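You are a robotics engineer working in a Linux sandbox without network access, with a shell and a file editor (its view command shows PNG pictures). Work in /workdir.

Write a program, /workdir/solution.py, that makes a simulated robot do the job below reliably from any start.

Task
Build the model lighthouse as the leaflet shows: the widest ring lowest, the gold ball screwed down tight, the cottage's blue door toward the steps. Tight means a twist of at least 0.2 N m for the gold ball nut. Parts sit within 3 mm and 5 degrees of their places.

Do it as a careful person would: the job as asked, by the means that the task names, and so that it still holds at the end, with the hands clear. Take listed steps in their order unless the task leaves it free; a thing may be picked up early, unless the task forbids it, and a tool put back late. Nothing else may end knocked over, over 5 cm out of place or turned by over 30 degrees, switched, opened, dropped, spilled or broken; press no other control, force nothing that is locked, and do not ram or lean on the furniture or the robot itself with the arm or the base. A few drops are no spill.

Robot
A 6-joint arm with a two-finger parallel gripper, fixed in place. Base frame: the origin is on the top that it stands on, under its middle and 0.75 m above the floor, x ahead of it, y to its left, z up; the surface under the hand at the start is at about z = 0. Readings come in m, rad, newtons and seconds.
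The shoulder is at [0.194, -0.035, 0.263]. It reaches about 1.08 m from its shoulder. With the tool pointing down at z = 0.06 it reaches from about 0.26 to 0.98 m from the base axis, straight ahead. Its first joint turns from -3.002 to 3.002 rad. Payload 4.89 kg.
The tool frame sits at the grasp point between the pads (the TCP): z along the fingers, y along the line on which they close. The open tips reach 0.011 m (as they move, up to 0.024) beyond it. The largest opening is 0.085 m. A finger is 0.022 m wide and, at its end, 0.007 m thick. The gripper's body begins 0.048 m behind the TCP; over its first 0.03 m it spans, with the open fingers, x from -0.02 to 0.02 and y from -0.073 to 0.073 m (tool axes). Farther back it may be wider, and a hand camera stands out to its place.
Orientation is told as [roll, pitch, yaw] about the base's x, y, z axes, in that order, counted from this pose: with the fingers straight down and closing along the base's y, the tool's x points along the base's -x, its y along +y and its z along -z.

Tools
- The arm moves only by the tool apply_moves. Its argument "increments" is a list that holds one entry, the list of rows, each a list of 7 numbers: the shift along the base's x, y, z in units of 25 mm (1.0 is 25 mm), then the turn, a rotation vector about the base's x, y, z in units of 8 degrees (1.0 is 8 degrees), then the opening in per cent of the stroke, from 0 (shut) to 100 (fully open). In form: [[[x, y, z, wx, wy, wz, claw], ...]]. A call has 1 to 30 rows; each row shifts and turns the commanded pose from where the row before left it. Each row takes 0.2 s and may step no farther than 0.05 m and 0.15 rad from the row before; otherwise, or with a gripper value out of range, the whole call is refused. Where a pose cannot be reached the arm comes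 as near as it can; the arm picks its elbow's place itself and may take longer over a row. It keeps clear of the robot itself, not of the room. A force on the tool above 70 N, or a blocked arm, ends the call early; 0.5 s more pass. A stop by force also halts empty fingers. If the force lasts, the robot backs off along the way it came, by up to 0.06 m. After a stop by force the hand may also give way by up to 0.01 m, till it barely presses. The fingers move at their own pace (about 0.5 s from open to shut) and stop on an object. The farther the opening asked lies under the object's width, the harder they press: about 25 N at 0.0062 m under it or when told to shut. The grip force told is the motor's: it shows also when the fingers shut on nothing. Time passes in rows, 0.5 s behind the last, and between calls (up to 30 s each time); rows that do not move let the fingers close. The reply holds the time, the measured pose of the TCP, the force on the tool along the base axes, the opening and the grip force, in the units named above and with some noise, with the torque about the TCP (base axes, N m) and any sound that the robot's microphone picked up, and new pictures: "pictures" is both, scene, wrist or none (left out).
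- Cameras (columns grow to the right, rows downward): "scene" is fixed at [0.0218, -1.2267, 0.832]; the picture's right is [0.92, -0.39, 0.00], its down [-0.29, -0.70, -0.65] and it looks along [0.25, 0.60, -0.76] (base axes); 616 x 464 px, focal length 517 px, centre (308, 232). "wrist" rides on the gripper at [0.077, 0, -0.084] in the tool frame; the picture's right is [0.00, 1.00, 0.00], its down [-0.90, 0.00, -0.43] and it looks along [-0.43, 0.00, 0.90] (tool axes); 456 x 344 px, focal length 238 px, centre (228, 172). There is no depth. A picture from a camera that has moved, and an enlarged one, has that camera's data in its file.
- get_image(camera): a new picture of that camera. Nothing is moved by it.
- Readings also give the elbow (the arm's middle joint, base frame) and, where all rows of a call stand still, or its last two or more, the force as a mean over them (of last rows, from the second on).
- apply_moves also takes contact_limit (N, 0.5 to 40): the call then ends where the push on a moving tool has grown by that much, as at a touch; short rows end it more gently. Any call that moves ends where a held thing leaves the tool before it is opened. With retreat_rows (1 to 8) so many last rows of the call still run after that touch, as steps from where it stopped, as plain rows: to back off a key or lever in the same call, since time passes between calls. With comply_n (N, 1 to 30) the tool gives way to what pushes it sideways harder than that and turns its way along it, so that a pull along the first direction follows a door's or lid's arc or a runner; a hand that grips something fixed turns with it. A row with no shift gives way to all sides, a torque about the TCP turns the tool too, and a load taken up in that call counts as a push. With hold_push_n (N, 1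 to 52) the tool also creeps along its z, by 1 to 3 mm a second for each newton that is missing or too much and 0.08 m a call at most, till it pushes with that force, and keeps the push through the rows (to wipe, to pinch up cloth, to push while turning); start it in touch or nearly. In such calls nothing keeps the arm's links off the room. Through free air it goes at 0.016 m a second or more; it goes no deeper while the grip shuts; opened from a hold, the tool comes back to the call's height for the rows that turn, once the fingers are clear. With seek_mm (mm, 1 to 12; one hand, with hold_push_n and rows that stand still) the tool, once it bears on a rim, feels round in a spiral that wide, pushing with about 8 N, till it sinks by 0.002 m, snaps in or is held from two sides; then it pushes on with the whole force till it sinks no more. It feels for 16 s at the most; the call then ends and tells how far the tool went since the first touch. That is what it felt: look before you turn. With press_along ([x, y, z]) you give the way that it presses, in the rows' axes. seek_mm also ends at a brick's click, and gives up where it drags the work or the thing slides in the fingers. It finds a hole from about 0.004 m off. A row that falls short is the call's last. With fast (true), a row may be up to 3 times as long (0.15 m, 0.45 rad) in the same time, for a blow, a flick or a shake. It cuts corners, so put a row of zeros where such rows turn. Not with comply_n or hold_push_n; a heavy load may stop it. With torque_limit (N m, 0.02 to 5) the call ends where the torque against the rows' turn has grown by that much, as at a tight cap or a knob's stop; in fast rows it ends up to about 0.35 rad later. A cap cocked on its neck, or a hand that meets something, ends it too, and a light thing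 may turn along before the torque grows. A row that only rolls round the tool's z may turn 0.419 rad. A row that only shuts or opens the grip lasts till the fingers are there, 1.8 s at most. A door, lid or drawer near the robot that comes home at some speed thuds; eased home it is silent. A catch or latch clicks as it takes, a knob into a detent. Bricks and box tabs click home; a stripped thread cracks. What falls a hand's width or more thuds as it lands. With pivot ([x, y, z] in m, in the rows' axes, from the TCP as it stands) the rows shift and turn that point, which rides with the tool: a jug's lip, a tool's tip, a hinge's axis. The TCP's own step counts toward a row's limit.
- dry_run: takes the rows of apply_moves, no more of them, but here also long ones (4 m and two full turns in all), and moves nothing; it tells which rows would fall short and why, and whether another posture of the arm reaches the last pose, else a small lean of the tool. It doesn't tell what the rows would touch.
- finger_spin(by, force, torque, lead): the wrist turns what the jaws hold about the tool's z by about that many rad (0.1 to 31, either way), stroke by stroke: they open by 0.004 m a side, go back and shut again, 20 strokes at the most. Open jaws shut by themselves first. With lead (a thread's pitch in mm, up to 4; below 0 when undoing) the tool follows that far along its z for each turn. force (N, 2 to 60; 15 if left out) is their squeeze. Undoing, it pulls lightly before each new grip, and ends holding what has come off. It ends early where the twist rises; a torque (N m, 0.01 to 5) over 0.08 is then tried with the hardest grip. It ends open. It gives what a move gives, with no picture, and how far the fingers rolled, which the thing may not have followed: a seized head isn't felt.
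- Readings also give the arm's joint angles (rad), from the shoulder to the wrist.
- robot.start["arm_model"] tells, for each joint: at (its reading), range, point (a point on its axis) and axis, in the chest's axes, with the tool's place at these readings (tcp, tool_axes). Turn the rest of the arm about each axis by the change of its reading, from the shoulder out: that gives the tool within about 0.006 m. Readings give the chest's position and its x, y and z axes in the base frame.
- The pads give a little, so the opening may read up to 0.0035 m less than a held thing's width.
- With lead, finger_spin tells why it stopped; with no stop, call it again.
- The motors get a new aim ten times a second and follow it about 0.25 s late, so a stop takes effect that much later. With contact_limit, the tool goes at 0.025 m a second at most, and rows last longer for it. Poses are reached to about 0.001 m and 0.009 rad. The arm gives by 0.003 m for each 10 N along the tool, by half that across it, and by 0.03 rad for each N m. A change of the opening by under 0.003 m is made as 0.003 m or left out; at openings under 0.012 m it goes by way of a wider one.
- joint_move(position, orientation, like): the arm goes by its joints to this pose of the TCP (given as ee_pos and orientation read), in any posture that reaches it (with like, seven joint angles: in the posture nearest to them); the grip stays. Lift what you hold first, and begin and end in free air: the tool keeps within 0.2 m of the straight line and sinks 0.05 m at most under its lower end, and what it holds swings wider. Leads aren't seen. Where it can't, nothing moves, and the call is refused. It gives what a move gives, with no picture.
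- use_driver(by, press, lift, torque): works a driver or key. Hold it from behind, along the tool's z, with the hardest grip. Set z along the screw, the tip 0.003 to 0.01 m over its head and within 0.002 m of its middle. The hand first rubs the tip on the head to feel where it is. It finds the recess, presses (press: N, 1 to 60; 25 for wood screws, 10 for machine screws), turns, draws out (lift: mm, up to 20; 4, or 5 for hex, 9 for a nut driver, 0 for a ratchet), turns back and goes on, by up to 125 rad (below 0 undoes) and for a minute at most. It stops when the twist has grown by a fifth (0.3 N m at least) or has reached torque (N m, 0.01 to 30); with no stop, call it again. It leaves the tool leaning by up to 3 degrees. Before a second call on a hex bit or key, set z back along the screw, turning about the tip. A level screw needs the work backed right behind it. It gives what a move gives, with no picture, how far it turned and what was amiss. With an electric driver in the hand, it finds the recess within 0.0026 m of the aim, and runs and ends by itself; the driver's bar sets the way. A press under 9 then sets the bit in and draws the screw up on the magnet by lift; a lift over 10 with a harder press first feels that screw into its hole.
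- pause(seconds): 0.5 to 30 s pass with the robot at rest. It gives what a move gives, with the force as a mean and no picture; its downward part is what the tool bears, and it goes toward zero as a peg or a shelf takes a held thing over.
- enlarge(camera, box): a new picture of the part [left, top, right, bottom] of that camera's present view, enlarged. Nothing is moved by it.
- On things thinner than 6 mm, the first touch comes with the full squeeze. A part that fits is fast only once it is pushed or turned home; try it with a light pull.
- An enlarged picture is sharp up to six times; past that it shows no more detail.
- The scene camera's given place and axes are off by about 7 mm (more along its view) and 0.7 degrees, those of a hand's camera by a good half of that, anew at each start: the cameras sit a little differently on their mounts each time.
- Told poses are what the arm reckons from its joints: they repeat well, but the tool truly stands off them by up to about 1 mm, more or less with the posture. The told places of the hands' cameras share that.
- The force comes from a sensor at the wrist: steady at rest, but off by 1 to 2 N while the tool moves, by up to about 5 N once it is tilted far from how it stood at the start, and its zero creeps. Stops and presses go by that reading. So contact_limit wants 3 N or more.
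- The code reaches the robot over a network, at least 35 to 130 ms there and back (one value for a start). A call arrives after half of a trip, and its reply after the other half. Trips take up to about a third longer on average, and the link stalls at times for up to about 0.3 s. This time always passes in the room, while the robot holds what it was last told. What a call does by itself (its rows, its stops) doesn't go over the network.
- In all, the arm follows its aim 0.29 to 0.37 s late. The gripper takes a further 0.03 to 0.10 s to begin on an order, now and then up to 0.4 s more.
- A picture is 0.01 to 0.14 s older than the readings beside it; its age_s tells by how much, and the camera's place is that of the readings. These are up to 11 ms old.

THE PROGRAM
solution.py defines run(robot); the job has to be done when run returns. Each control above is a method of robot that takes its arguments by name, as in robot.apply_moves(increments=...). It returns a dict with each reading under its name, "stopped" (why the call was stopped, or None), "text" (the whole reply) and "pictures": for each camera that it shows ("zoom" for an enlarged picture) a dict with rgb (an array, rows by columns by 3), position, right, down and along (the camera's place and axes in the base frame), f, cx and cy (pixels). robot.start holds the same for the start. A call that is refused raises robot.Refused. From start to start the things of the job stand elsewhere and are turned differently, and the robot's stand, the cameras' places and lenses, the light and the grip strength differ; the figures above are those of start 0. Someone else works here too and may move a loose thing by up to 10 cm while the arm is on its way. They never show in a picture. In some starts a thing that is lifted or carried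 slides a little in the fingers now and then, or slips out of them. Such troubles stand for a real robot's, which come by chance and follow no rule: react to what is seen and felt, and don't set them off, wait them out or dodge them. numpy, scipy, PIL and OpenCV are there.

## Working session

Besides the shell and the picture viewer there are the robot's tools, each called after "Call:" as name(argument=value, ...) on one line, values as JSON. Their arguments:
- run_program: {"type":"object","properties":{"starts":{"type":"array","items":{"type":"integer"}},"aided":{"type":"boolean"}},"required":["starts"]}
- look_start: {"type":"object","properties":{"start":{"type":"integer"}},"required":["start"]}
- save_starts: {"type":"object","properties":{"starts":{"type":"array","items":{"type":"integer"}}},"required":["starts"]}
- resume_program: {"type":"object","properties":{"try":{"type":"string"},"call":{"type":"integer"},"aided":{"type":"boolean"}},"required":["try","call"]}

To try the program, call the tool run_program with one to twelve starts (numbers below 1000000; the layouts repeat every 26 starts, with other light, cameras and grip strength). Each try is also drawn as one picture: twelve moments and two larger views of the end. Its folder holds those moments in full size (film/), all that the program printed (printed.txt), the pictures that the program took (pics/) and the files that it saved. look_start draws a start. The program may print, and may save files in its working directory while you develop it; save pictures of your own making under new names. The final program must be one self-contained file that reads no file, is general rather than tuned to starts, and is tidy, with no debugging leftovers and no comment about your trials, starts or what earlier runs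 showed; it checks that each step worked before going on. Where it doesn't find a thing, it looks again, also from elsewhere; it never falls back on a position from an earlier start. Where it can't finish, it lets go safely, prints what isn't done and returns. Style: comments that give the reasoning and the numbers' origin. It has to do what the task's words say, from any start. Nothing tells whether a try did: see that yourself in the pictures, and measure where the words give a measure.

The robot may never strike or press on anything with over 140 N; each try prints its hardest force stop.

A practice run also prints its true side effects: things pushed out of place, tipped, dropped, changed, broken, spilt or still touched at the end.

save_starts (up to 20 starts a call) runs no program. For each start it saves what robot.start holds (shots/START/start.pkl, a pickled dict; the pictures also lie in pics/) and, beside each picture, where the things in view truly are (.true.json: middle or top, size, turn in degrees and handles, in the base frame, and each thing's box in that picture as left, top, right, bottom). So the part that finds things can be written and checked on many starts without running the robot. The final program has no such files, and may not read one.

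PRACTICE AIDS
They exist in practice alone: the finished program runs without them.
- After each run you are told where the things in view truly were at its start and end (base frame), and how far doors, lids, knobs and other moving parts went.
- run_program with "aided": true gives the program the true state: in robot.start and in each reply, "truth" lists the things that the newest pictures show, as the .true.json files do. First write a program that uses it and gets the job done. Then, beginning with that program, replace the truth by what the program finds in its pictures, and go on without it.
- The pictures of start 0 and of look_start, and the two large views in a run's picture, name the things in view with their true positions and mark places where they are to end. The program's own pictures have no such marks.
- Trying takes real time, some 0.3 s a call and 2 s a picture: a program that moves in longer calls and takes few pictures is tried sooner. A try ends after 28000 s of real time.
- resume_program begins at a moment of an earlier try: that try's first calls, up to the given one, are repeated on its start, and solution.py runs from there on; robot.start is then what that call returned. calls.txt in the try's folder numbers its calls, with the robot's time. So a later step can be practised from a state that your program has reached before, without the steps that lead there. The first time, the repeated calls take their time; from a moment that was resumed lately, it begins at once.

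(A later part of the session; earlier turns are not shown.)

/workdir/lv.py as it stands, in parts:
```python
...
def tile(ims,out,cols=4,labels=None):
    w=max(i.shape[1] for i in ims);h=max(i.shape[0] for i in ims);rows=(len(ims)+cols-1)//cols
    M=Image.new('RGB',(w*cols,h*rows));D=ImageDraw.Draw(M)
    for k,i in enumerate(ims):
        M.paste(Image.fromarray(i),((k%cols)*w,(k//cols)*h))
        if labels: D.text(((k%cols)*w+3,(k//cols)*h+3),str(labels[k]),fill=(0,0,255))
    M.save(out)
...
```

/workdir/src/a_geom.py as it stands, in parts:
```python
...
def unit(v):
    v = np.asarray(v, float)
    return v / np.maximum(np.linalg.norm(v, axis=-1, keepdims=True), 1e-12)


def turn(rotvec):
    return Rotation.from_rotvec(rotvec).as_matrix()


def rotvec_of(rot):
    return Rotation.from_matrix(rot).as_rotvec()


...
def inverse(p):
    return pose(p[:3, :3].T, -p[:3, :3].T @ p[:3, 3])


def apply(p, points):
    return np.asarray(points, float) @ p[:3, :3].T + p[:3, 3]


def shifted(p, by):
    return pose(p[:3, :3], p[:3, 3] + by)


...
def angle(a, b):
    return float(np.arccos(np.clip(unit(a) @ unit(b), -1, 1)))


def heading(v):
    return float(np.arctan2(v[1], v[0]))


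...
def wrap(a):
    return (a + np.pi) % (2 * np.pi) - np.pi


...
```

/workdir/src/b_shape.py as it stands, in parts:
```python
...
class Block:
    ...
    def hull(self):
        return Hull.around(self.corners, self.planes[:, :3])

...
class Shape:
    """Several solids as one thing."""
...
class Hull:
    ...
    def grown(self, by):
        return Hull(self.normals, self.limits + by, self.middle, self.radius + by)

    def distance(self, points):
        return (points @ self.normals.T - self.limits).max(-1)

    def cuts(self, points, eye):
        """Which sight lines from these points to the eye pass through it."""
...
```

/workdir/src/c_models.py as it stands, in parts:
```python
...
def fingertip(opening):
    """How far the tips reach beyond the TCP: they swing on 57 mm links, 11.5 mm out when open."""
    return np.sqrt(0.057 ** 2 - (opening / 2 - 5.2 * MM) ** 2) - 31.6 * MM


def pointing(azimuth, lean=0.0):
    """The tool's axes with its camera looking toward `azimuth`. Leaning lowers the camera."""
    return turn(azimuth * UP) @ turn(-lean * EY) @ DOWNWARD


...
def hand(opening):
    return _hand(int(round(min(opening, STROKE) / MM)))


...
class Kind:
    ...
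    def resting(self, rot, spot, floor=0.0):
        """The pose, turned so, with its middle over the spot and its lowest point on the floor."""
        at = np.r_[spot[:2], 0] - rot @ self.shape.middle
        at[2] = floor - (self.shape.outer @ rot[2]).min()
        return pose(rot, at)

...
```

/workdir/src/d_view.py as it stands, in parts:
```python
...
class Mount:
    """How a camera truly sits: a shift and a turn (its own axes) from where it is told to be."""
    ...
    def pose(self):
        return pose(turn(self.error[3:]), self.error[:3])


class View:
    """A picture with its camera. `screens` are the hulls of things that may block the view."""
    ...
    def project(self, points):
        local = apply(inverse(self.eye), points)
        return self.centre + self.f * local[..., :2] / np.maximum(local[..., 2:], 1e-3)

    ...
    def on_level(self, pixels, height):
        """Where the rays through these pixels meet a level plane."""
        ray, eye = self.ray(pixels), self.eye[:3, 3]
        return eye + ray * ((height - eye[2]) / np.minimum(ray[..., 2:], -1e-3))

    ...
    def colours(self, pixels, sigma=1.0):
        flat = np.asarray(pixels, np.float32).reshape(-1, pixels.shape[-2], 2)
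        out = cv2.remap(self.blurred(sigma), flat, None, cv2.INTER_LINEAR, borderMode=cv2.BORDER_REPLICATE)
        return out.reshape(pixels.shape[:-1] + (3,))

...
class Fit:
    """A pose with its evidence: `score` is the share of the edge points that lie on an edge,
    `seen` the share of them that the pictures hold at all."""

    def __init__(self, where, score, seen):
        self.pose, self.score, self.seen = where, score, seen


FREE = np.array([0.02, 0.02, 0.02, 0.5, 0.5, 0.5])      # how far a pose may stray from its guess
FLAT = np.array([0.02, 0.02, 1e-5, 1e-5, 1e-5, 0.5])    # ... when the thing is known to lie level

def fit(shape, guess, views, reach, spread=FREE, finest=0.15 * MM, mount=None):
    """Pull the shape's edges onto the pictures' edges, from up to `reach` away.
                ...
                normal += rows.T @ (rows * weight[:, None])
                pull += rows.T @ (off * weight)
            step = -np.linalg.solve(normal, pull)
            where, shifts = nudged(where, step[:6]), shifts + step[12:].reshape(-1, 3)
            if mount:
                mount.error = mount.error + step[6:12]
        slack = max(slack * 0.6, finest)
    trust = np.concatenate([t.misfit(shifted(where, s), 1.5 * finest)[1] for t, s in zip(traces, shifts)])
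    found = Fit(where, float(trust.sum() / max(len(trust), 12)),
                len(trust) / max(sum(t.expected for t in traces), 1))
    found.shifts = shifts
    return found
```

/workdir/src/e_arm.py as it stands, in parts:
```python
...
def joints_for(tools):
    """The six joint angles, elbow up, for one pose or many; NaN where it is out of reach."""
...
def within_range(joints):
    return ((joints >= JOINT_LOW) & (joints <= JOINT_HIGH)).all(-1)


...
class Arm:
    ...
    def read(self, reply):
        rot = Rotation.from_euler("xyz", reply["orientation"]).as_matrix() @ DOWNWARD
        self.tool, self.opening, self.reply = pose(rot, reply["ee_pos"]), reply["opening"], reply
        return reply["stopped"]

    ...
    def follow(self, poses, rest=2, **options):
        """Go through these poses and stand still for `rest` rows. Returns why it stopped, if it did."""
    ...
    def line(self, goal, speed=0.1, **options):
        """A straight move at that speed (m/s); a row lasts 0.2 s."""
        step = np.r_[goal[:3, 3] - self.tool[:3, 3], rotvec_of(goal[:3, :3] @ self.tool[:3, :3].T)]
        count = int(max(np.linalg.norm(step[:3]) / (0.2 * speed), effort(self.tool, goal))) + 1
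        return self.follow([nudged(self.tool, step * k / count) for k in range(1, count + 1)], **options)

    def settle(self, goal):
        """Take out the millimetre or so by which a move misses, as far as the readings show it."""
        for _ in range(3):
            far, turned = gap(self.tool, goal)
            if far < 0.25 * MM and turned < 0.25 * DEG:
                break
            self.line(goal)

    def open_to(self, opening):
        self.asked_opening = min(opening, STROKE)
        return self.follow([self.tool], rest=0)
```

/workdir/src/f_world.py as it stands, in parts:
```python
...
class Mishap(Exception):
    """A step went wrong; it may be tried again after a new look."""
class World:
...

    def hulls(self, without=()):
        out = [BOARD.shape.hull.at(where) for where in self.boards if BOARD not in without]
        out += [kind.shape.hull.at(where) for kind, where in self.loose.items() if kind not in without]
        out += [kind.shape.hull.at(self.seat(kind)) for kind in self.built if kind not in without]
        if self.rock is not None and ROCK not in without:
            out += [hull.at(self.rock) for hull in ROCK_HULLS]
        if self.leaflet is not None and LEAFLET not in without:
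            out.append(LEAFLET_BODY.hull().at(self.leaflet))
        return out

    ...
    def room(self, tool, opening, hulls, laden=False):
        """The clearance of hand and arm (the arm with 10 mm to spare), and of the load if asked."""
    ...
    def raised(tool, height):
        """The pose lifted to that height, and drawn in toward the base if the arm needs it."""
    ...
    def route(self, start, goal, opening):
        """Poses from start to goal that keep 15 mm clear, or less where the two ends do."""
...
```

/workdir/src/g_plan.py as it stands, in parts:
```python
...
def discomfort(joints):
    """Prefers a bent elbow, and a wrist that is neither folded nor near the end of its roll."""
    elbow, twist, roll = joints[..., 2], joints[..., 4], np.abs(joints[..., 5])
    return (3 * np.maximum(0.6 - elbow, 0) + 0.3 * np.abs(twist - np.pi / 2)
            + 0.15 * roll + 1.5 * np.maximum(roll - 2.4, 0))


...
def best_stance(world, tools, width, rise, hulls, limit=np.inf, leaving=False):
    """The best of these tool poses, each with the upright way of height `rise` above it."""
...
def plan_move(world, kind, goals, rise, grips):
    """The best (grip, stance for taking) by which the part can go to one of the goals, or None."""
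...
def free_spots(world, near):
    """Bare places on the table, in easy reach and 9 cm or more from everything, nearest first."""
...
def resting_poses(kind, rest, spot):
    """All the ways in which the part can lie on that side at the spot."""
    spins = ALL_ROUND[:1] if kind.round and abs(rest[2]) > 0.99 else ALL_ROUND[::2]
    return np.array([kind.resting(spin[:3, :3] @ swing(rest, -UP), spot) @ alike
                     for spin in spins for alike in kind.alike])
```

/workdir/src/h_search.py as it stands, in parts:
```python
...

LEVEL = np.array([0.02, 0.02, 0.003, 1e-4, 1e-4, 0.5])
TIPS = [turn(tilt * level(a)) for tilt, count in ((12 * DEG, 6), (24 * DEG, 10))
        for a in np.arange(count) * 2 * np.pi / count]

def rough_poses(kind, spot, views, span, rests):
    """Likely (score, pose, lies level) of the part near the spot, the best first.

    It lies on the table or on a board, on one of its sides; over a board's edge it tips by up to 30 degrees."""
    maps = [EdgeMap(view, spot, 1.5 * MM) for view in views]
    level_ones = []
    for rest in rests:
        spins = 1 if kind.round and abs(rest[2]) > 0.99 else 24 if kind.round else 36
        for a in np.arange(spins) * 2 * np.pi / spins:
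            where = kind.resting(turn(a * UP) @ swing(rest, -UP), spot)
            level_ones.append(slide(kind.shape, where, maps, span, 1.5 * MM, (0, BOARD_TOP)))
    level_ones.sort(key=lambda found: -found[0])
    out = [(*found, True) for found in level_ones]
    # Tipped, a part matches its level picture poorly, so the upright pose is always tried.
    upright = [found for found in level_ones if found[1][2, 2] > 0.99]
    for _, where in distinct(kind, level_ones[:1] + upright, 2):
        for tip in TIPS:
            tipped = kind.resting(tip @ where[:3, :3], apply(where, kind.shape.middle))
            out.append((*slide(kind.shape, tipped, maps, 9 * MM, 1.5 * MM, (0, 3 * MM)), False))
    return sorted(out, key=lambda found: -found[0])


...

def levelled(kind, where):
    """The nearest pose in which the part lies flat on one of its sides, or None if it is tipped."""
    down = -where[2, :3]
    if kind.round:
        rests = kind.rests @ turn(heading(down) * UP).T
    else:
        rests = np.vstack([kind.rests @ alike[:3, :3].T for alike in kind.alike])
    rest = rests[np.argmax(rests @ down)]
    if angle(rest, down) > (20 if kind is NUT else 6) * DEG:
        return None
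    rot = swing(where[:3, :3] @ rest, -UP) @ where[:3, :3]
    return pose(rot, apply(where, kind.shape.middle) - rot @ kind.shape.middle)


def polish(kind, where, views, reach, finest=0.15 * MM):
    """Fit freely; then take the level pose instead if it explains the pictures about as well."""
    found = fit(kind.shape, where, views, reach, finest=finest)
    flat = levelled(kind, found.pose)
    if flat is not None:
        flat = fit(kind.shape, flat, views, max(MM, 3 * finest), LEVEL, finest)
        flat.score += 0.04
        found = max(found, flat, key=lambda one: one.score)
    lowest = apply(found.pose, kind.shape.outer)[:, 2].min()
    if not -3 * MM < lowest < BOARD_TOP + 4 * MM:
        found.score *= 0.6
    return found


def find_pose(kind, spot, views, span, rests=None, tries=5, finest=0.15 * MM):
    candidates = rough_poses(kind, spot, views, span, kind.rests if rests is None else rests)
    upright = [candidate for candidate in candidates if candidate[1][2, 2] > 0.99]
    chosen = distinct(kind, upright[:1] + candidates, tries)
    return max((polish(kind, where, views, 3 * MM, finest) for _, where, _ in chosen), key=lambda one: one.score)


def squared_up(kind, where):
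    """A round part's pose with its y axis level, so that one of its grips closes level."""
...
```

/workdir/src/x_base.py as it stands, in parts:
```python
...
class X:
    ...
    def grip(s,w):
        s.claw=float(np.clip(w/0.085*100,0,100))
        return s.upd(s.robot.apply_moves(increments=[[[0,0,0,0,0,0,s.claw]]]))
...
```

```bash
cd /workdir; python3 - <<'E'
s=open('/workdir/src/h_search.py').read()
s=s.replace("LEVEL = np.array([0.02, 0.02, 0.003, 1e-4, 1e-4, 0.5])\n","")
s=s.replace("def rough_poses(kind, spot, views, span, rests):","def rough_poses(kind, spot, views, span, rests, floors):")
s=s.replace("It lies on the table or on a board, on one of its sides; over a board's edge it tips by up to 30 degrees.","It lies on one of its sides, on one of the floors; over a board's edge it tips by up to 30 degrees.")
s=s.replace("span, 1.5 * MM, (0, BOARD_TOP)))","span, 1.5 * MM, floors))")
s=s.replace('''def levelled(kind, where):''','''def levelled(kind, where, floors):''')
s=s.replace('''    return pose(rot, apply(where, kind.shape.middle) - rot @ kind.shape.middle)
''','''    middle = apply(where, kind.shape.middle)
    return min((kind.resting(rot, middle, floor) for floor in floors),
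               key=lambda flat: abs(apply(flat, kind.shape.middle)[2] - middle[2]))
''')
s=s.replace("def polish(kind, where, views, reach, finest=0.15 * MM):","def polish(kind, where, views, reach, floors, finest=0.15 * MM):")
s=s.replace("flat = levelled(kind, found.pose)","flat = levelled(kind, found.pose, floors)").replace("max(MM, 3 * finest), LEVEL, finest)","max(1.5 * MM, 3 * finest), FLAT, finest)")
s=s.replace("if not -3 * MM < lowest < BOARD_TOP + 4 * MM:","if not -3 * MM < lowest < max(floors) + 4 * MM:")
s=s.replace("def find_pose(kind, spot, views, span, rests=None,","def find_pose(kind, spot, views, span, floors, rests=None,").replace("kind.rests if rests is None else rests)","kind.rests if rests is None else rests, floors)").replace("views, 3 * MM, finest) for _, where, _ in chosen), key","views, 3 * MM, floors, finest) for _, where, _ in chosen),\n               key")
open('/workdir/src/h_search.py','w').write(s)
s=open('/workdir/src/d_view.py').read()
s=s.replace("FLAT = np.array([0.02, 0.02, 1e-5, 1e-5, 1e-5, 0.5])    # ... when the thing is known to lie level","FLAT = np.array([0.02, 0.02, 5e-4, 1e-4, 1e-4, 0.5])    # ... when the thing is known to lie level")
s=s.replace('''    def __init__(self, where, score, seen):
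        self.pose, self.score, self.seen = where, score, seen
''','''    def __init__(self, where, score, seen, shifts):
        self.pose, self.score, self.seen, self.shifts = where, score, seen, shifts

    @property
    def latest(self):
        """The pose as the arm reckons it in the posture of the last view."""
        return shifted(self.pose, self.shifts[-1])
''')
s=s.replace('''    found = Fit(where, float(trust.sum() / max(len(trust), 12)),
                len(trust) / max(sum(t.expected for t in traces), 1))
    found.shifts = shifts
    return found
''','''    return Fit(where, float(trust.sum() / max(len(trust), 12)),
               len(trust) / max(sum(t.expected for t in traces), 1), shifts)
''')
open('/workdir/src/d_view.py','w').write(s)
s=open('/workdir/src/f_world.py').read()
s=s.replace('''    def hulls(self, without=()):''','''    def floors(self, spot):
        """The heights at which a thing can lie near the spot."""
        on_rock = self.rock is not None and ROCK_HULLS[0].at(self.rock).distance(np.r_[spot[:2], 0.02]) < 0.01
        return (0.0, BOARD_TOP, ROCK_TOP * MM)[:2 + bool(on_rock)]

    def hulls(self, without=()):''')
open('/workdir/src/f_world.py','w').write(s)
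E
cat > src/i_eyes.py <<'E'


# ----------------------------------------------------------------------------
# Getting about, and taking pictures with the hand's camera
# ----------------------------------------------------------------------------

def from_above(directions):
    return 2.5 * np.arccos(directions[:, 2])


def from_the_side(earlier, elevation=42 * DEG, azimuth=None):
    """Prefers slanting views, from that azimuth if given, and 50 degrees or more from the earlier ones."""
    def cost(directions):
        out = 4 * np.abs(np.arcsin(directions[:, 2]) - elevation)
        if azimuth is not None:
            out += 3 * np.abs(wrap(np.arctan2(directions[:, 1], directions[:, 0]) - azimuth))
        for other in earlier:
            out += 6 * np.maximum(50 * DEG - np.arccos(np.clip(directions @ other, -1, 1)), 0)
        return out
    return cost


class Eyes:
    # Where in the picture a thing may be put: clear of the fingers, which fill its lower corners.
    BEARINGS = unit([(0, -0.42, 1), (-0.6, -0.35, 1), (0.6, -0.35, 1), (0, -0.15, 1), (-0.3, -0.4, 1), (0.3, -0.4, 1)])

    def __init__(self, arm, world):
        self.arm, self.world, self.mount = arm, world, Mount()
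        lens = arm.robot.start["pictures"]["wrist"]
        self.f, self.half = lens["f"], np.array([lens["cx"], lens["cy"]])

    def travel(self, goal):
        path = self.world.route(self.arm.tool, goal, self.arm.opening)
        if path is None:
            raise Mishap("there is no clear way for the arm")
        stopped = self.arm.follow(path)
        if stopped or gap(self.arm.tool, goal)[0] > 0.01:
            raise Mishap(f"the arm did not arrive ({stopped})")

    def screens(self, tool, subjects):
        """All that may hide the subjects. Things are shrunk a little, as the subject may touch them."""
        out = [hull.at(tool).grown(0.7 * MM) for hull in hand(self.arm.opening).hulls[:-2]]
        out += [hull.grown(-MM) for hull in self.world.hulls(without=[BOARD, LEAFLET, *subjects])]
        if self.world.held and self.world.held[0] not in subjects:
            kind, inside = self.world.held
            out.append(kind.shape.hull.at(tool @ inside).grown(2 * MM))
        return out

    def whole(self, subjects=()):
        picture = self.arm.robot.get_image(camera="wrist")["pictures"]["wrist"]
        return View(picture, self.mount, self.screens(self.arm.tool, subjects))

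    def zoom(self, point, size, subjects):
        """An enlarged picture that takes in `size` metres round the point."""
        eye = self.arm.tool @ pose(CAMERA_AXES, CAMERA_AT) @ self.mount.pose()
        local = apply(inverse(eye), point)
        depth = max(local[2], 0.03)
        share = np.clip(0.5 * size * self.f * np.linalg.norm(local) / depth ** 2 / self.half[1], 1 / 6, 1)
        half = share * self.half
        middle = np.clip(self.half + self.f * local[:2] / depth, half, 2 * self.half - half)
        reply = self.arm.robot.enlarge(camera="wrist", box=[float(v) for v in np.r_[middle - half, middle + half]])
        return View(reply["pictures"]["zoom"], self.mount, self.screens(self.arm.tool, subjects))

    def stand_for(self, point, distance, size, subjects, prefer, facing=None):
        """Bring the camera to that distance from the point, with a clear view of it."""
        now = self.arm.tool
        azimuths = heading(np.cross(now[:3, 1], UP)) + np.arange(12) * 30 * DEG if facing is None else [facing]
        rots = [pointing(a, lean * DEG) for a in azimuths for lean in (-20, 0, 20, 35, 50)]
        tools = np.array([pose(rot, point - rot @ (CAMERA_AT + far * CAMERA_AXES @ bearing))
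                          for rot in rots for bearing in self.BEARINGS for far in (distance, 1.3 * distance)])
        eyes = tools[:, :3, 3] + tools[:, :3, :3] @ CAMERA_AT
        joints = joints_for(tools)
        cost = (prefer(unit(eyes - point)) + 0.5 * discomfort(joints) + np.tile([0, 0.7], len(tools) // 2)
                + 0.3 * np.abs(joints - joints_for(now)).max(1))
        cost[~within_range(joints)] = np.inf
        hulls = self.world.hulls()
        around = point + 0.3 * size * np.array([0 * UP, EX, -EX, EY, -EY])
        best, lowest = None, np.inf
        for k in np.argsort(cost):
            if not cost[k] < lowest:
                break
            if self.world.room(tools[k], self.arm.opening, hulls, True) > 15 * MM:
                hidden = np.any([hull.cuts(around, eyes[k]) for hull in self.screens(tools[k], subjects)], axis=0)
                if cost[k] + 4 * hidden.mean() < lowest:
                    best, lowest = tools[k], cost[k] + 4 * hidden.mean()
        if best is None:
            raise Mishap("there is no place to look from")
        self.travel(best)

    def look(self, point, size, subjects, prefer, distance=0.18, facing=None):
        self.stand_for(point, distance, size, subjects, prefer, facing)
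        return self.zoom(point, size, subjects)


def direction_of(view, point):
    return unit(view.eye[:3, 3] - point)
E
cat > src/k_job.py <<'E'


# ----------------------------------------------------------------------------
# The job
# ----------------------------------------------------------------------------

def note(*words):
    print(*words)


class Job:
    def __init__(self, robot):
        self.robot = robot
        self.arm, self.world = Arm(robot), World()
        self.eyes = Eyes(self.arm, self.world)
        self.depth_bias = 0.0

    # -- looking ---------------------------------------------------------------

    def calibrate(self):
        """Find how the hand's camera truly sits, from the rock seen with the hand turned three ways."""
        world, views = self.world, []
        middle, plinth, tip = apply(world.rock, np.array([(45, -15, 30), (*PLINTH_AT, 30), (0, 0, ROD_TOP - 8)]) * MM)
        outward = heading(middle - SHOULDER)
        whole = []
        for turned in (-100 * DEG, 0, 100 * DEG):
            self.eyes.stand_for(middle, 0.36, 0.1, [ROCK], from_the_side([], 62 * DEG), outward + turned)
            whole.append(self.eyes.zoom(middle, 0.24, [ROCK]))
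            views += [self.eyes.zoom(plinth, 0.07, [ROCK]), self.eyes.zoom(tip, 0.06, [ROCK])]
        found = fit(ROCK.shape, world.rock, whole, 12 * MM, FLAT, 0.8 * MM, self.eyes.mount)
        found = fit(ROCK_MARKS, found.pose, whole + views, 2.5 * MM, FLAT, mount=self.eyes.mount)
        note("calibrated", round(found.score, 2), np.round(self.eyes.mount.error * 1e3, 1), np.round(found.shifts * 1e3, 1).tolist())
        world.rock = found.pose

    def inspect(self, kind):
        """Look at a loose part from above and from the side. Returns the views."""
        world = self.world
        for attempt in range(3):
            spot = apply(world.loose[kind], kind.shape.middle)
            size = 2 * kind.shape.radius + 0.03
            views = [self.eyes.look(spot, size, [kind], from_above)]
            side = None
            if kind is COTTAGE:
                side = heading(world.loose[kind][:3, 1] * np.sign(world.loose[kind][:3, 1] @ (SHOULDER - spot)))
            views.append(self.eyes.look(spot, size, [kind], from_the_side([direction_of(views[0], spot)], azimuth=side)))
            found = find_pose(kind, spot, views, 15 * MM, world.floors(spot))
            note("inspect", kind, round(found.score, 2), np.round(apply(found.pose, kind.shape.middle), 4), "tilt", round(angle(found.pose[:3, 2], UP) / DEG, 1), np.round(found.shifts * 1e3, 1).tolist())
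            if found.score > 0.35:
                world.loose[kind] = squared_up(kind, found.pose)
                if kind is COTTAGE:
                    self.find_door(views)
                return views
            self.search_for(kind)
        raise Mishap(f"the {kind} is not found")

    def find_door(self, views):
        """Turn the cottage's pose so that its door is on the -y side."""
        where = self.world.loose[COTTAGE]
        grid = np.array(box(np.linspace(-2.5, 2.5, 4), (-19,), np.linspace(4, 12, 5))) * MM
        blues = []
        for spin in HALF_ROUND:
            points, blue = apply(where @ spin, grid), []
            for view in views:
                if direction_of(view, points[0]) @ -(where @ spin)[:3, 1] > 0.3:
                    r, g, b = view.colours(view.project(points)).mean(0)
                    blue.append((b - r) / (b + r))
            blues.append(max(blue, default=None))
        note("door", blues)
        door = [k for k in (0, 1) if blues[k] is not None and blues[k] > 0.2]
        back = [k for k in (0, 1) if blues[k] is not None and blues[k] <= 0.2]
        self.world.loose[COTTAGE] = where @ HALF_ROUND[door[0] if door else 1 - back[0]]

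    def in_hand(self):
        """The held part's pose in the tool's frame, as the camera sees it now."""
        kind, inside = self.world.held
        where = self.arm.tool @ inside
        view = self.eyes.zoom(apply(where, kind.shape.middle), 2 * kind.shape.radius + 0.02, [kind])
        found = fit(kind.shape, where, [view], 1.5 * MM, np.array([2 * MM] * 3 + [3 * DEG] * 3))
        new = inverse(self.arm.tool) @ found.pose
        note("  in hand", round(found.score, 2), round(found.seen, 2), np.round((apply(new, kind.shape.middle) - apply(inside, kind.shape.middle)) * 1e3, 2), np.round(rotvec_of(new[:3, :3] @ inside[:3, :3].T) / DEG, 1), "opening", self.arm.opening)
        return found, new

    # -- handling --------------------------------------------------------------

    def take(self, kind, grip, stance, views):
        arm, world = self.arm, self.world
        relative = inverse(world.loose[kind]) @ stance.tool
        arm.open_to(stance.opening)
        self.eyes.travel(shifted(stance.tool, LIFT * UP))
        spot = apply(world.loose[kind], kind.shape.middle)
        view = self.eyes.zoom(spot, 2 * kind.shape.radius + 0.03, [kind])
        alone = fit(kind.shape, world.loose[kind], [view], 1.5 * MM, np.array([0.7 * MM] * 3 + [0.5 * DEG] * 3))
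        found = polish(kind, world.loose[kind], views + [view], 1.5 * MM, world.floors(spot))
        note("  before", round(alone.score, 2), round(alone.seen, 2), round(found.score, 2), np.round((found.latest[:3, 3] - world.loose[kind][:3, 3]) * 1e3, 2), round(gap(found.pose, world.loose[kind])[1] / DEG, 1))
        if alone.score < 0.25 and alone.seen > 0.3:
            raise Mishap(f"the {kind} has moved")
        where = found.latest
        tool = where @ relative
        if kind is NUT:
            tool = shifted(stance.tool, apply(where, kind.shape.middle) - spot)
        if arm.line(shifted(tool, 12 * MM * UP), 0.08, rest=0) or arm.line(tool, contact_limit=6):
            arm.line(shifted(tool, LIFT * UP))
            raise Mishap(f"the fingers met something beside the {kind}")
        note("  miss", np.round((arm.tool[:3, 3] - tool[:3, 3]) * 1e3, 2), round(gap(arm.tool, tool)[1] / DEG, 2))
        arm.settle(tool)
        note("  settled", np.round((arm.tool[:3, 3] - tool[:3, 3]) * 1e3, 2), round(gap(arm.tool, tool)[1] / DEG, 2))
        arm.open_to(grip.width - 8 * MM)
        arm.line(arm.tool)
        note("  shut", arm.opening, grip.width, arm.reply["grip_force"], arm.reply["ft_force"])
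        if abs(arm.opening - grip.width + MM) > 3 * MM:
            arm.open_to(stance.opening)
            arm.line(shifted(tool, LIFT * UP))
            raise Mishap(f"the fingers missed the {kind}")
        inside = inverse(arm.tool) @ where
        inside[1, 3] -= apply(inside, kind.shape.middle)[1]
        world.held = (kind, inside)
        del world.loose[kind]
        self.in_hand()
        self.width = arm.opening
        stopped = arm.line(shifted(arm.tool, LIFT * UP))
        if stopped:
            raise Mishap(stopped)
        self.in_hand()

    def stance_for(self, goals, rise):
        kind, inside = self.world.held
        stance = best_stance(self.world, goals @ inverse(inside), self.width, rise, self.world.hulls(), leaving=True)
        if stance.tool is None:
            raise Mishap(f"the {kind} cannot be put down as it is held")
        return stance

    def sight(self, shape, where, point, size, hover, subjects):
        """Fit the shape in two views 5 cm apart, with the hand turned as it will be for the work."""
        views = []
        for side in (-1, 1):
            self.eyes.travel(shifted(hover, side * 0.025 * hover[:3, 1]))
            views.append(self.eyes.zoom(point, size, subjects))
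        found = fit(shape, where, views, 4 * MM, np.array([0.004, 0.004, 0.001, 1e-4, 1e-4, 0.05]))
        note("  sight", round(found.score, 2), round(found.seen, 2), np.round((apply(found.pose, shape.middle) - apply(where, shape.middle)) * 1e3, 2), round(gap(found.pose, where)[1] / DEG, 2), np.round(found.shifts * 1e3, 1).tolist())
        return found

    def let_go(self, stance):
        arm = self.arm
        arm.open_to(stance.opening)
        self.world.held = None
        arm.line(shifted(arm.tool, -BACK_OFF * arm.tool[:3, 2]))

    def fit_on(self, kind):
        arm, world = self.arm, self.world
        entry, rise = entry_of(kind), entry_of(kind) + 0.035
        stance = self.stance_for(world.seat(kind) @ kind.alike, rise)
        spin = inverse(world.seat(kind)) @ stance.tool @ world.held[1]
        hover = shifted(stance.tool, rise * UP)
        if kind is COTTAGE:
            found = self.sight(PLINTH_ALONE, world.rock, world.seat(kind)[:3, 3], 0.09, hover, [ROCK])
            seat = found.pose @ kind.seat
        elif kind is COTTAGE_ROOF:
            found = self.sight(COTTAGE.shape, world.seat(COTTAGE), world.seat(kind)[:3, 3], 0.1, hover, [COTTAGE])
            seat = found.pose @ inverse(COTTAGE.seat) @ kind.seat
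        else:
            found = self.sight(ROD_END, world.rock, apply(world.rock, ROD_END.middle), 0.05, hover, [ROCK])
            seat = found.pose @ kind.seat
        seat = seat @ spin
        tool = seat @ inverse(world.held[1])
        arm.line(shifted(tool, (entry + 0.02) * UP), rest=0)
        arm.line(shifted(tool, (entry + 4 * MM) * UP))
        arm.settle(shifted(tool, (entry + 4 * MM) * UP))
        self.in_hand()
        self.eyes.whole()
        stopped = arm.line(shifted(tool, -3 * MM * UP), contact_limit=5)
        short = (arm.tool[2, 3] - tool[2, 3])
        note("  down", stopped, "short", round(short * 1e3, 1), np.round((arm.tool[:3, 3] - tool[:3, 3]) * 1e3, 2), arm.reply["ft_force"], arm.reply["wrist_torque"])
        if short > entry - 2 * MM and kind is not NUT:
            stopped = arm.follow([arm.tool] * 10, hold_push_n=6, seek_mm=4, press_along=[0, 0, -1])
            note("  seek", arm.reply["text"])
            arm.line(shifted(arm.tool, (tool[2, 3] - arm.tool[2, 3] - 3 * MM) * UP), contact_limit=5)
            note("  down", np.round((arm.tool[:3, 3] - tool[:3, 3]) * 1e3, 2), arm.reply["ft_force"])
        self.eyes.whole()
        if kind is NUT:
            self.screw()
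        self.let_go(stance)
        world.built.append(kind)
        self.eyes.whole()

    def screw(self):
        for _ in range(4):
            reply = self.robot.finger_spin(by=31, force=20, torque=0.3, lead=1.25)
            self.arm.read(reply)
            note(reply["text"])
            self.eyes.whole()
            if "tight" in reply["text"] or reply["stopped"]:
                break

    def restage(self, kind, views):
        """Set the part down on a bare spot, in a way from which it can go to its seat."""
        world = self.world
        where = world.loose[kind]
        lying = -where[2, :3] if angle(where[:3, 2], UP) > 40 * DEG else -UP
        for spot in free_spots(world, where[:3, 3])[:1]:
            rests = [kind.rests[0]] + [r for r in kind.rests if abs(r[2]) < 0.5 and lying[2] > 0.5] + [
                kind.rests[np.argmax(kind.rests[:, 2] * lying[2] + np.hypot(*kind.rests[:, :2].T) * np.hypot(*lying[:2]))]]
            for rest in rests:
                goals = resting_poses(kind, rest, spot)
                plan = plan_move(world, kind, goals, LIFT, kind.grips)
                if plan:
                    note("restage", kind, spot, rest)
                    self.take(kind, *plan, views)
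                    stance = self.stance_for(goals, LIFT)
                    self.eyes.travel(shifted(stance.tool, LIFT * UP))
                    self.in_hand()
                    self.arm.line(shifted(stance.tool, 10 * MM * UP), rest=0)
                    self.arm.line(shifted(stance.tool, -3 * MM * UP), contact_limit=3)
                    note("  set down", np.round((self.arm.tool[:3, 3] - stance.tool[:3, 3]) * 1e3, 2), self.arm.reply["ft_force"])
                    world.loose[kind] = stance.tool @ world.held[1]
                    self.let_go(stance)
                    return
        raise Mishap(f"there is no way to grip the {kind}")

    def add(self, kind):
        world = self.world
        for _ in range(4):
            views = self.inspect(kind)
            grips = [g for g in kind.grips if kind is not NUT or g.tool[2, 2] < -0.999]
            plan = plan_move(world, kind, world.seat(kind) @ kind.alike, entry_of(kind) + 0.035, grips)
            if plan:
                g = plan[0]
                note("plan", kind, "lean", round(np.arctan2(-g.tool[2, 0], -g.tool[2, 2]) / DEG), "tip", np.round(apply(g.tool, [0, 0, fingertip(g.width)]) * 1e3, 1), "flaw", round(g.flaw, 2), round(plan[1].cost, 2), "t", self.arm.reply["time"])
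                self.take(kind, *plan, views)
                self.fit_on(kind)
                return
            self.restage(kind, views)
        raise Mishap(f"the {kind} could not be brought into reach")

    def build(self):
        self.survey()
        self.calibrate()
        for kind in PARTS:
            self.add(kind)
        self.eyes.travel(self.world.raised(self.arm.tool, 0.33))


PLINTH_ALONE = Shape(PLINTH)


def entry_of(kind):
    """How far above its seat a part first meets what guides it: the plinth, the walls or the rod."""
    return {COTTAGE: 7.5 * MM, COTTAGE_ROOF: 6 * MM}.get(kind, ROD_TOP * MM - kind.seat[2, 3])


def run(robot):
    Job(robot).build()
E
cat > src/y_dev.py <<'E'


# ---- development hooks (not part of the final program) ----
import pickle, traceback, sys
NAMES={'widest white tower ring':RINGS[0],'wide red tower ring':RINGS[1],'middle white tower ring':RINGS[2],'narrow red tower ring':RINGS[3],'narrowest white tower ring':RINGS[4],'gallery':GALLERY,'yellow lens':LENS,'lantern glass':GLASS,'round red roof':ROUND_ROOF,'white cottage':COTTAGE,'cottage roof':COTTAGE_ROOF,'gold ball nut':NUT}
LOG=[]; TRUTH={}; JOB=[]
class Spy:
    def __init__(s,robot):
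        s.r=robot; s.start=robot.start; s.Refused=robot.Refused; s.n=0; s.see(robot.start)
    def see(s,r):
        for t in r.get('truth') or []: TRUTH[t['name']]=t
    def __getattr__(s,name):
        def call(**kw):
            r=getattr(s.r,name)(**kw); s.see(r); s.n+=1
            if 'heard' in r['text']: print('   #%d'%s.n,[l for l in r['text'].split('\n') if 'heard' in l])
            for cam,p in (r.get('pictures') or {}).items():
                J=JOB[0]; W=J.world; f=sys._getframe(1); st=[]
                while f and len(st)<5: st.append(f.f_code.co_name); f=f.f_back
                import cv2
                LOG.append(dict(n=s.n,cam=kw.get('camera'),zoom=cam=='zoom',stack=st,pic={**p,'rgb':cv2.imencode('.png',np.asarray(p['rgb']))[1]},tool=J.arm.tool.copy(),opening=J.arm.opening,mount=J.eyes.mount.error.copy(),truth=r.get('truth'),
                    rock=W.rock,loose={k.name:v.copy() for k,v in W.loose.items()},built=[k.name for k in W.built],held=W.held and (W.held[0].name,W.held[1].copy()),boards=list(W.boards),leaflet=W.leaflet,kind=CUR[0]))
            return r
        return call
CUR=[None]
_add=Job.add
def add(self,kind):
    CUR[0]=kind.name; print('==',kind,'call',self.robot.n,'t',self.arm.reply['time']); return _add(self,kind)
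Job.add=add
_run=run
def run(robot):
    spy=Spy(robot); init=Job.__init__
    def init2(self,r): JOB[:]=[self]; init(self,r)
    Job.__init__=init2
    try: _run(spy)
    except Exception: print(traceback.format_exc())
    finally:
        Job.__init__=init
        pickle.dump(dict(log=LOG,start=robot.start),open('log.pkl','wb')); print('END call',spy.n,'t',JOB[0].arm.reply['time'])
E
cat > src/z_aid.py <<'E'

def tpose(t): return pose(turn(UP*t['yaw']*DEG),[*t['centre'][:2],0])
def from_truth(self,kinds):
    W=self.world
    for n,k in NAMES.items():
        if k in kinds and n in TRUTH:
            t=TRUTH[n]; W.loose[k]=k.resting(turn(UP*t['yaw']*DEG),np.array(t['centre']),0.008 if t['tilt']<40 else 0)
def aided_survey(self):
    W=self.world
    sc=View(self.robot.start['pictures']['scene'],Mount()); mid=sc.on_level(sc.centre,0)
    print('aim',mid, TRUTH['grey model rock']['centre'])
    W.rock=tpose(TRUTH['grey model rock'])@pose(None,[-0.044,0.0176,0])
    out=unit((mid-SHOULDER)*[1,1,0]); side=np.cross(UP,out); dist=np.linalg.norm((mid-SHOULDER)[:2])
    self.eyes.travel(W.raised(self.arm.tool,0.45))
    self.robot.get_image(camera='scene')
    for dr,ds in ((-0.25,0),(-0.02,-0.15),(-0.02,0.15),(0.18,0)):
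        p=mid+dr*out+ds*side
        rot=pointing(heading(out),-10*DEG if dr<0.1 else 10*DEG)
        T=W.raised(pose(rot,p+0.40*UP-rot@[0.077,0,0]-(0.12*out if dr>0.1 else 0)),0.4)
        self.eyes.travel(T); self.eyes.whole()
        for b in ((0,0,228,172),(228,0,456,172),(114,120,342,292)): self.robot.enlarge(camera='wrist',box=list(b))
    self.robot.get_image(camera='scene')
    from_truth(self,PARTS)
    W.boards=[tpose(t) for n,t in TRUTH.items() if 'board' in n]
    t=TRUTH['lighthouse leaflet']; print(t); c=np.array(t['centre'])
    best=max((pose(turn(UP*(t['yaw']*DEG+a*np.pi/2)),[*c[:2],0]) for a in range(4)),key=lambda P:P[:3,0]@(c-W.rock[:3,3])*(1 if abs(P[:3,1]@unit(W.boards[0][:3,3]-W.boards[1][:3,3]))>0.7 else 0))
    W.leaflet=best@pose(None,[-0.0965,0,0]); print('leaflet',W.leaflet[:3,3],heading(W.leaflet[:3,0])/DEG,len(W.loose),len(W.boards))
    L=W.leaflet
    def strange(p):
        q=apply(inverse(L),p)
        return np.minimum.reduce([0.21-q[:,0],np.maximum(np.hypot(q[:,0]-0.012,q[:,1]-0.856)-0.15,q[:,2]-0.42),np.maximum(np.hypot(q[:,0]-0.085,q[:,1]-0.265)-0.06,q[:,2]-0.06),np.maximum(-q[:,1]-0.23,q[:,2]*0-1)*0+np.maximum(q[:,1]+0.25,p[:,2]-0.01)])
    W.strange=strange
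Job.survey=aided_survey
def search_for(self,kind):
    self.eyes.travel(self.world.raised(self.arm.tool,0.4)); self.robot.get_image(camera='scene'); self.eyes.whole(); from_truth(self,[kind])
Job.search_for=search_for
E
cat > mk.sh <<'E'
#!/bin/bash
cd /workdir; cat src/[a-w]_*.py $(for f in "$@"; do echo src/$f.py; done) > solution.py; python3 -c "import solution" && wc -l solution.py
E
chmod +x mk.sh; mkdir -p old; mv src/e[123].py src/x_base.py old/; ./mk.sh y_dev z_aid
```

```text
1589 solution.py
```

Call:
run_program(starts=[2], aided=true)

```text
start 2: the program ran to its end; ended at 759 s after 436 calls; force stops 0; side effects: none; picture: runs/007_start2/film.png
truly, at the start (base frame, m): grey model rock middle [0.269, -0.598, 0.112], turned 103.0 degrees; widest white tower ring middle [0.423, -0.23, 0.021], turned 71.0 degrees; wide red tower ring middle [0.215, -0.314, 0.021], turned -90.0 degrees; middle white tower ring middle [0.396, -0.338, 0.021], turned -89.0 degrees; narrow red tower ring middle [0.3, -0.226, 0.021], turned -90.0 degrees; narrowest white tower ring middle [0.234, -0.23, 0.021], turned 138.0 degrees; gallery middle [0.3, -0.314, 0.016], turned -90.0 degrees; yellow lens middle [0.231, -0.85, 0.02], turned 5.0 degrees; lantern glass middle [0.21, -0.9, 0.024], turned -90.0 degrees; round red roof middle [0.306, -0.792, 0.019], turned 11.0 degrees; white cottage middle [0.411, -0.833, 0.023], turned 53.0 degrees; cottage roof middle [0.176, -0.833, 0.025], turned 8.0 degrees; gold ball nut middle [0.29, -0.862, 0.02], turned -137.0 degrees; desk fan vanes middle [0.445, 0.06, 0.265], turned to 0.0 degrees (shut 0.0, open 180.0); desk fan plug middle [0.688, -0.12, 0.15], turned -90.0 degrees; desk fan middle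 [0.485, 0.071, 0.2], turned -75.0 degrees
truly, at the end (base frame, m): grey model rock middle [0.269, -0.599, 0.112], turned 103.0 degrees; widest white tower ring middle [0.262, -0.647, 0.037], turned 19.0 degrees; wide red tower ring middle [0.262, -0.647, 0.063], turned -92.0 degrees; middle white tower ring middle [0.262, -0.646, 0.089], turned -121.0 degrees; narrow red tower ring middle [0.262, -0.646, 0.115], turned -104.0 degrees; gallery middle [0.262, -0.646, 0.162], turned -95.0 degrees; lantern glass middle [0.261, -0.646, 0.175], turned -68.0 degrees; round red roof middle [0.261, -0.646, 0.201], turned 30.0 degrees; white cottage middle [0.241, -0.554, 0.039], turned 103.0 degrees; cottage roof middle [0.242, -0.555, 0.065], turned 103.0 degrees; gold ball nut middle [0.262, -0.646, 0.223], turned -135.0 degrees; lighthouse parts board middle [0.3, -0.86, 0.004], turned -90.0 degrees; lighthouse leaflet middle [0.57, -0.785, 0.133], turned -90.0 degrees
truly, parts that move: desk fan vanes turns from 0 (shut) to 180 (open) degrees: 0 at the start, 0 to 0 on the way, 0 at the end; mosquito heater switch turns from -7 (shut) to 7 (open) degrees: -7 at the start, -7 to -7 on the way, -7 at the end
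1  0. ] opening 0.0467
  down stopped in row 5: the force on the tool changed by as much as was asked; the commanded pose now lies on the row's line, as far along as the tool got short 0.8 [ 0.23 -0.34  0.84] [-0.9, 0.3, 1.0] [-0.08, -0.17, 0.02]
== gold ball nut call 399 t 559.6
inspect gold ball nut 0.92 [ 0.2899 -0.8615  0.0198] tilt 0.0 [[-0.3, -0.1, 0.1], [0.3, 0.1, 0.0]]
plan gold ball nut lean 0 tip [0. 0. 5.] flaw 0.0 0.1 t 566.4
  before 0.89 1.0 0.92 [ 0.03 -0.44  0.87] 2.6
  miss [-0.08 -0.04  0.43] 0.46
  settled [ 0.12 -0.94  0.73] 0.3
  shut 0.026 0.026000000000000002 25.0 [-1.7, 0.6, 0.4]
  in hand 0.86 0.71 [ 0.19  0.22 -0.1 ] [-0.6 -2.4 -0. ] opening 0.026
  in hand 0.95 0.7 [ 0.7   0.15 -0.91] [-0.3 -2.4  0.7] opening 0.026
  sight 0.88 0.76 [0.1  0.43 1.09] 0.0 [[0.0, -0.0, -0.0], [-0.0, 0.0, 0.1]]
  in hand 0.85 0.78 [ 0.17  0.37 -0.73] [-0.4 -2.4 -0. ] opening 0.026
  down stopped in row 1: the force on the tool changed by as much as was asked; the commanded pose now lies on the row's line, as far along as the tool got short 8.0 [-0.18 -0.53  8.02] [-1.4, 0.0, 1.0] [-0.13, -0.15, -0.01]
time: 658.5
ee_pos: [0.2616, -0.6449, 0.247]
orientation: [0.009, 0.0, 2.107]
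ft_force: [-1.5, 0.3, 0.7]
mean force: [-1.51, 0.24, 0.55]
wrist_torque: [-0.05, -0.22, 0.0]
opening: 0.0393
grip_force: 0.0
joint angles: [-1.464, 0.489, 0.0, 1.473, 1.965, 1.578, 2.712]
elbow: [0.0878, -0.1981, 0.638]
chest position: [0.0, 0.0, 0.263]
chest axes: [[1.0, 0.0, 0.0], [0.0, 1.0, 0.0], [0.0, 0.0, 1.0]]
fingers rolled: 18.5
strokes: 7
time: 719.9
ee_pos: [0.2615, -0.646, 0.2436]
orientation: [-0.011, -0.002, 2.112]
ft_force: [-1.6, 0.0, 0.4]
mean force: [-1.69, 0.23, 0.38]
wrist_torque: [-0.01, -0.22, 0.0]
opening: 0.0393
grip_force: 0.1
joint angles: [-1.471, 0.496, 0.0, 1.468, 1.958, 1.562, 2.7]
elbow: [0.0869, -0.2011, 0.6369]
chest position: [0.0, 0.0, 0.263]
chest axes: [[1.0, 0.0, 0.0], [0.0, 1.0, 0.0], [0.0, 0.0, 1.0]]
fingers rolled: 15.708
strokes: 6
time: 754.5
ee_pos: [0.2616, -0.646, 0.2423]
orientation: [0.002, 0.005, -2.037]
ft_force: [-1.2, 0.6, 0.3]
mean force: [-1.23, 0.15, 0.45]
wrist_torque: [-0.11, -0.18, 0.02]
opening: 0.0393
grip_force: 0.1
joint angles: [-1.47, 0.497, 0.0, 1.471, 1.965, 1.566, 0.567]
elbow: [0.0879, -0.2012, 0.637]
chest position: [0.0, 0.0, 0.263]
chest axes: [[1.0, 0.0, 0.0], [0.0, 1.0, 0.0], [0.0, 0.0, 1.0]]
fingers rolled: 3.473
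strokes: 4
stopped: the twist at the wrist rose to the torque asked for
END call 436 t 759.0
```

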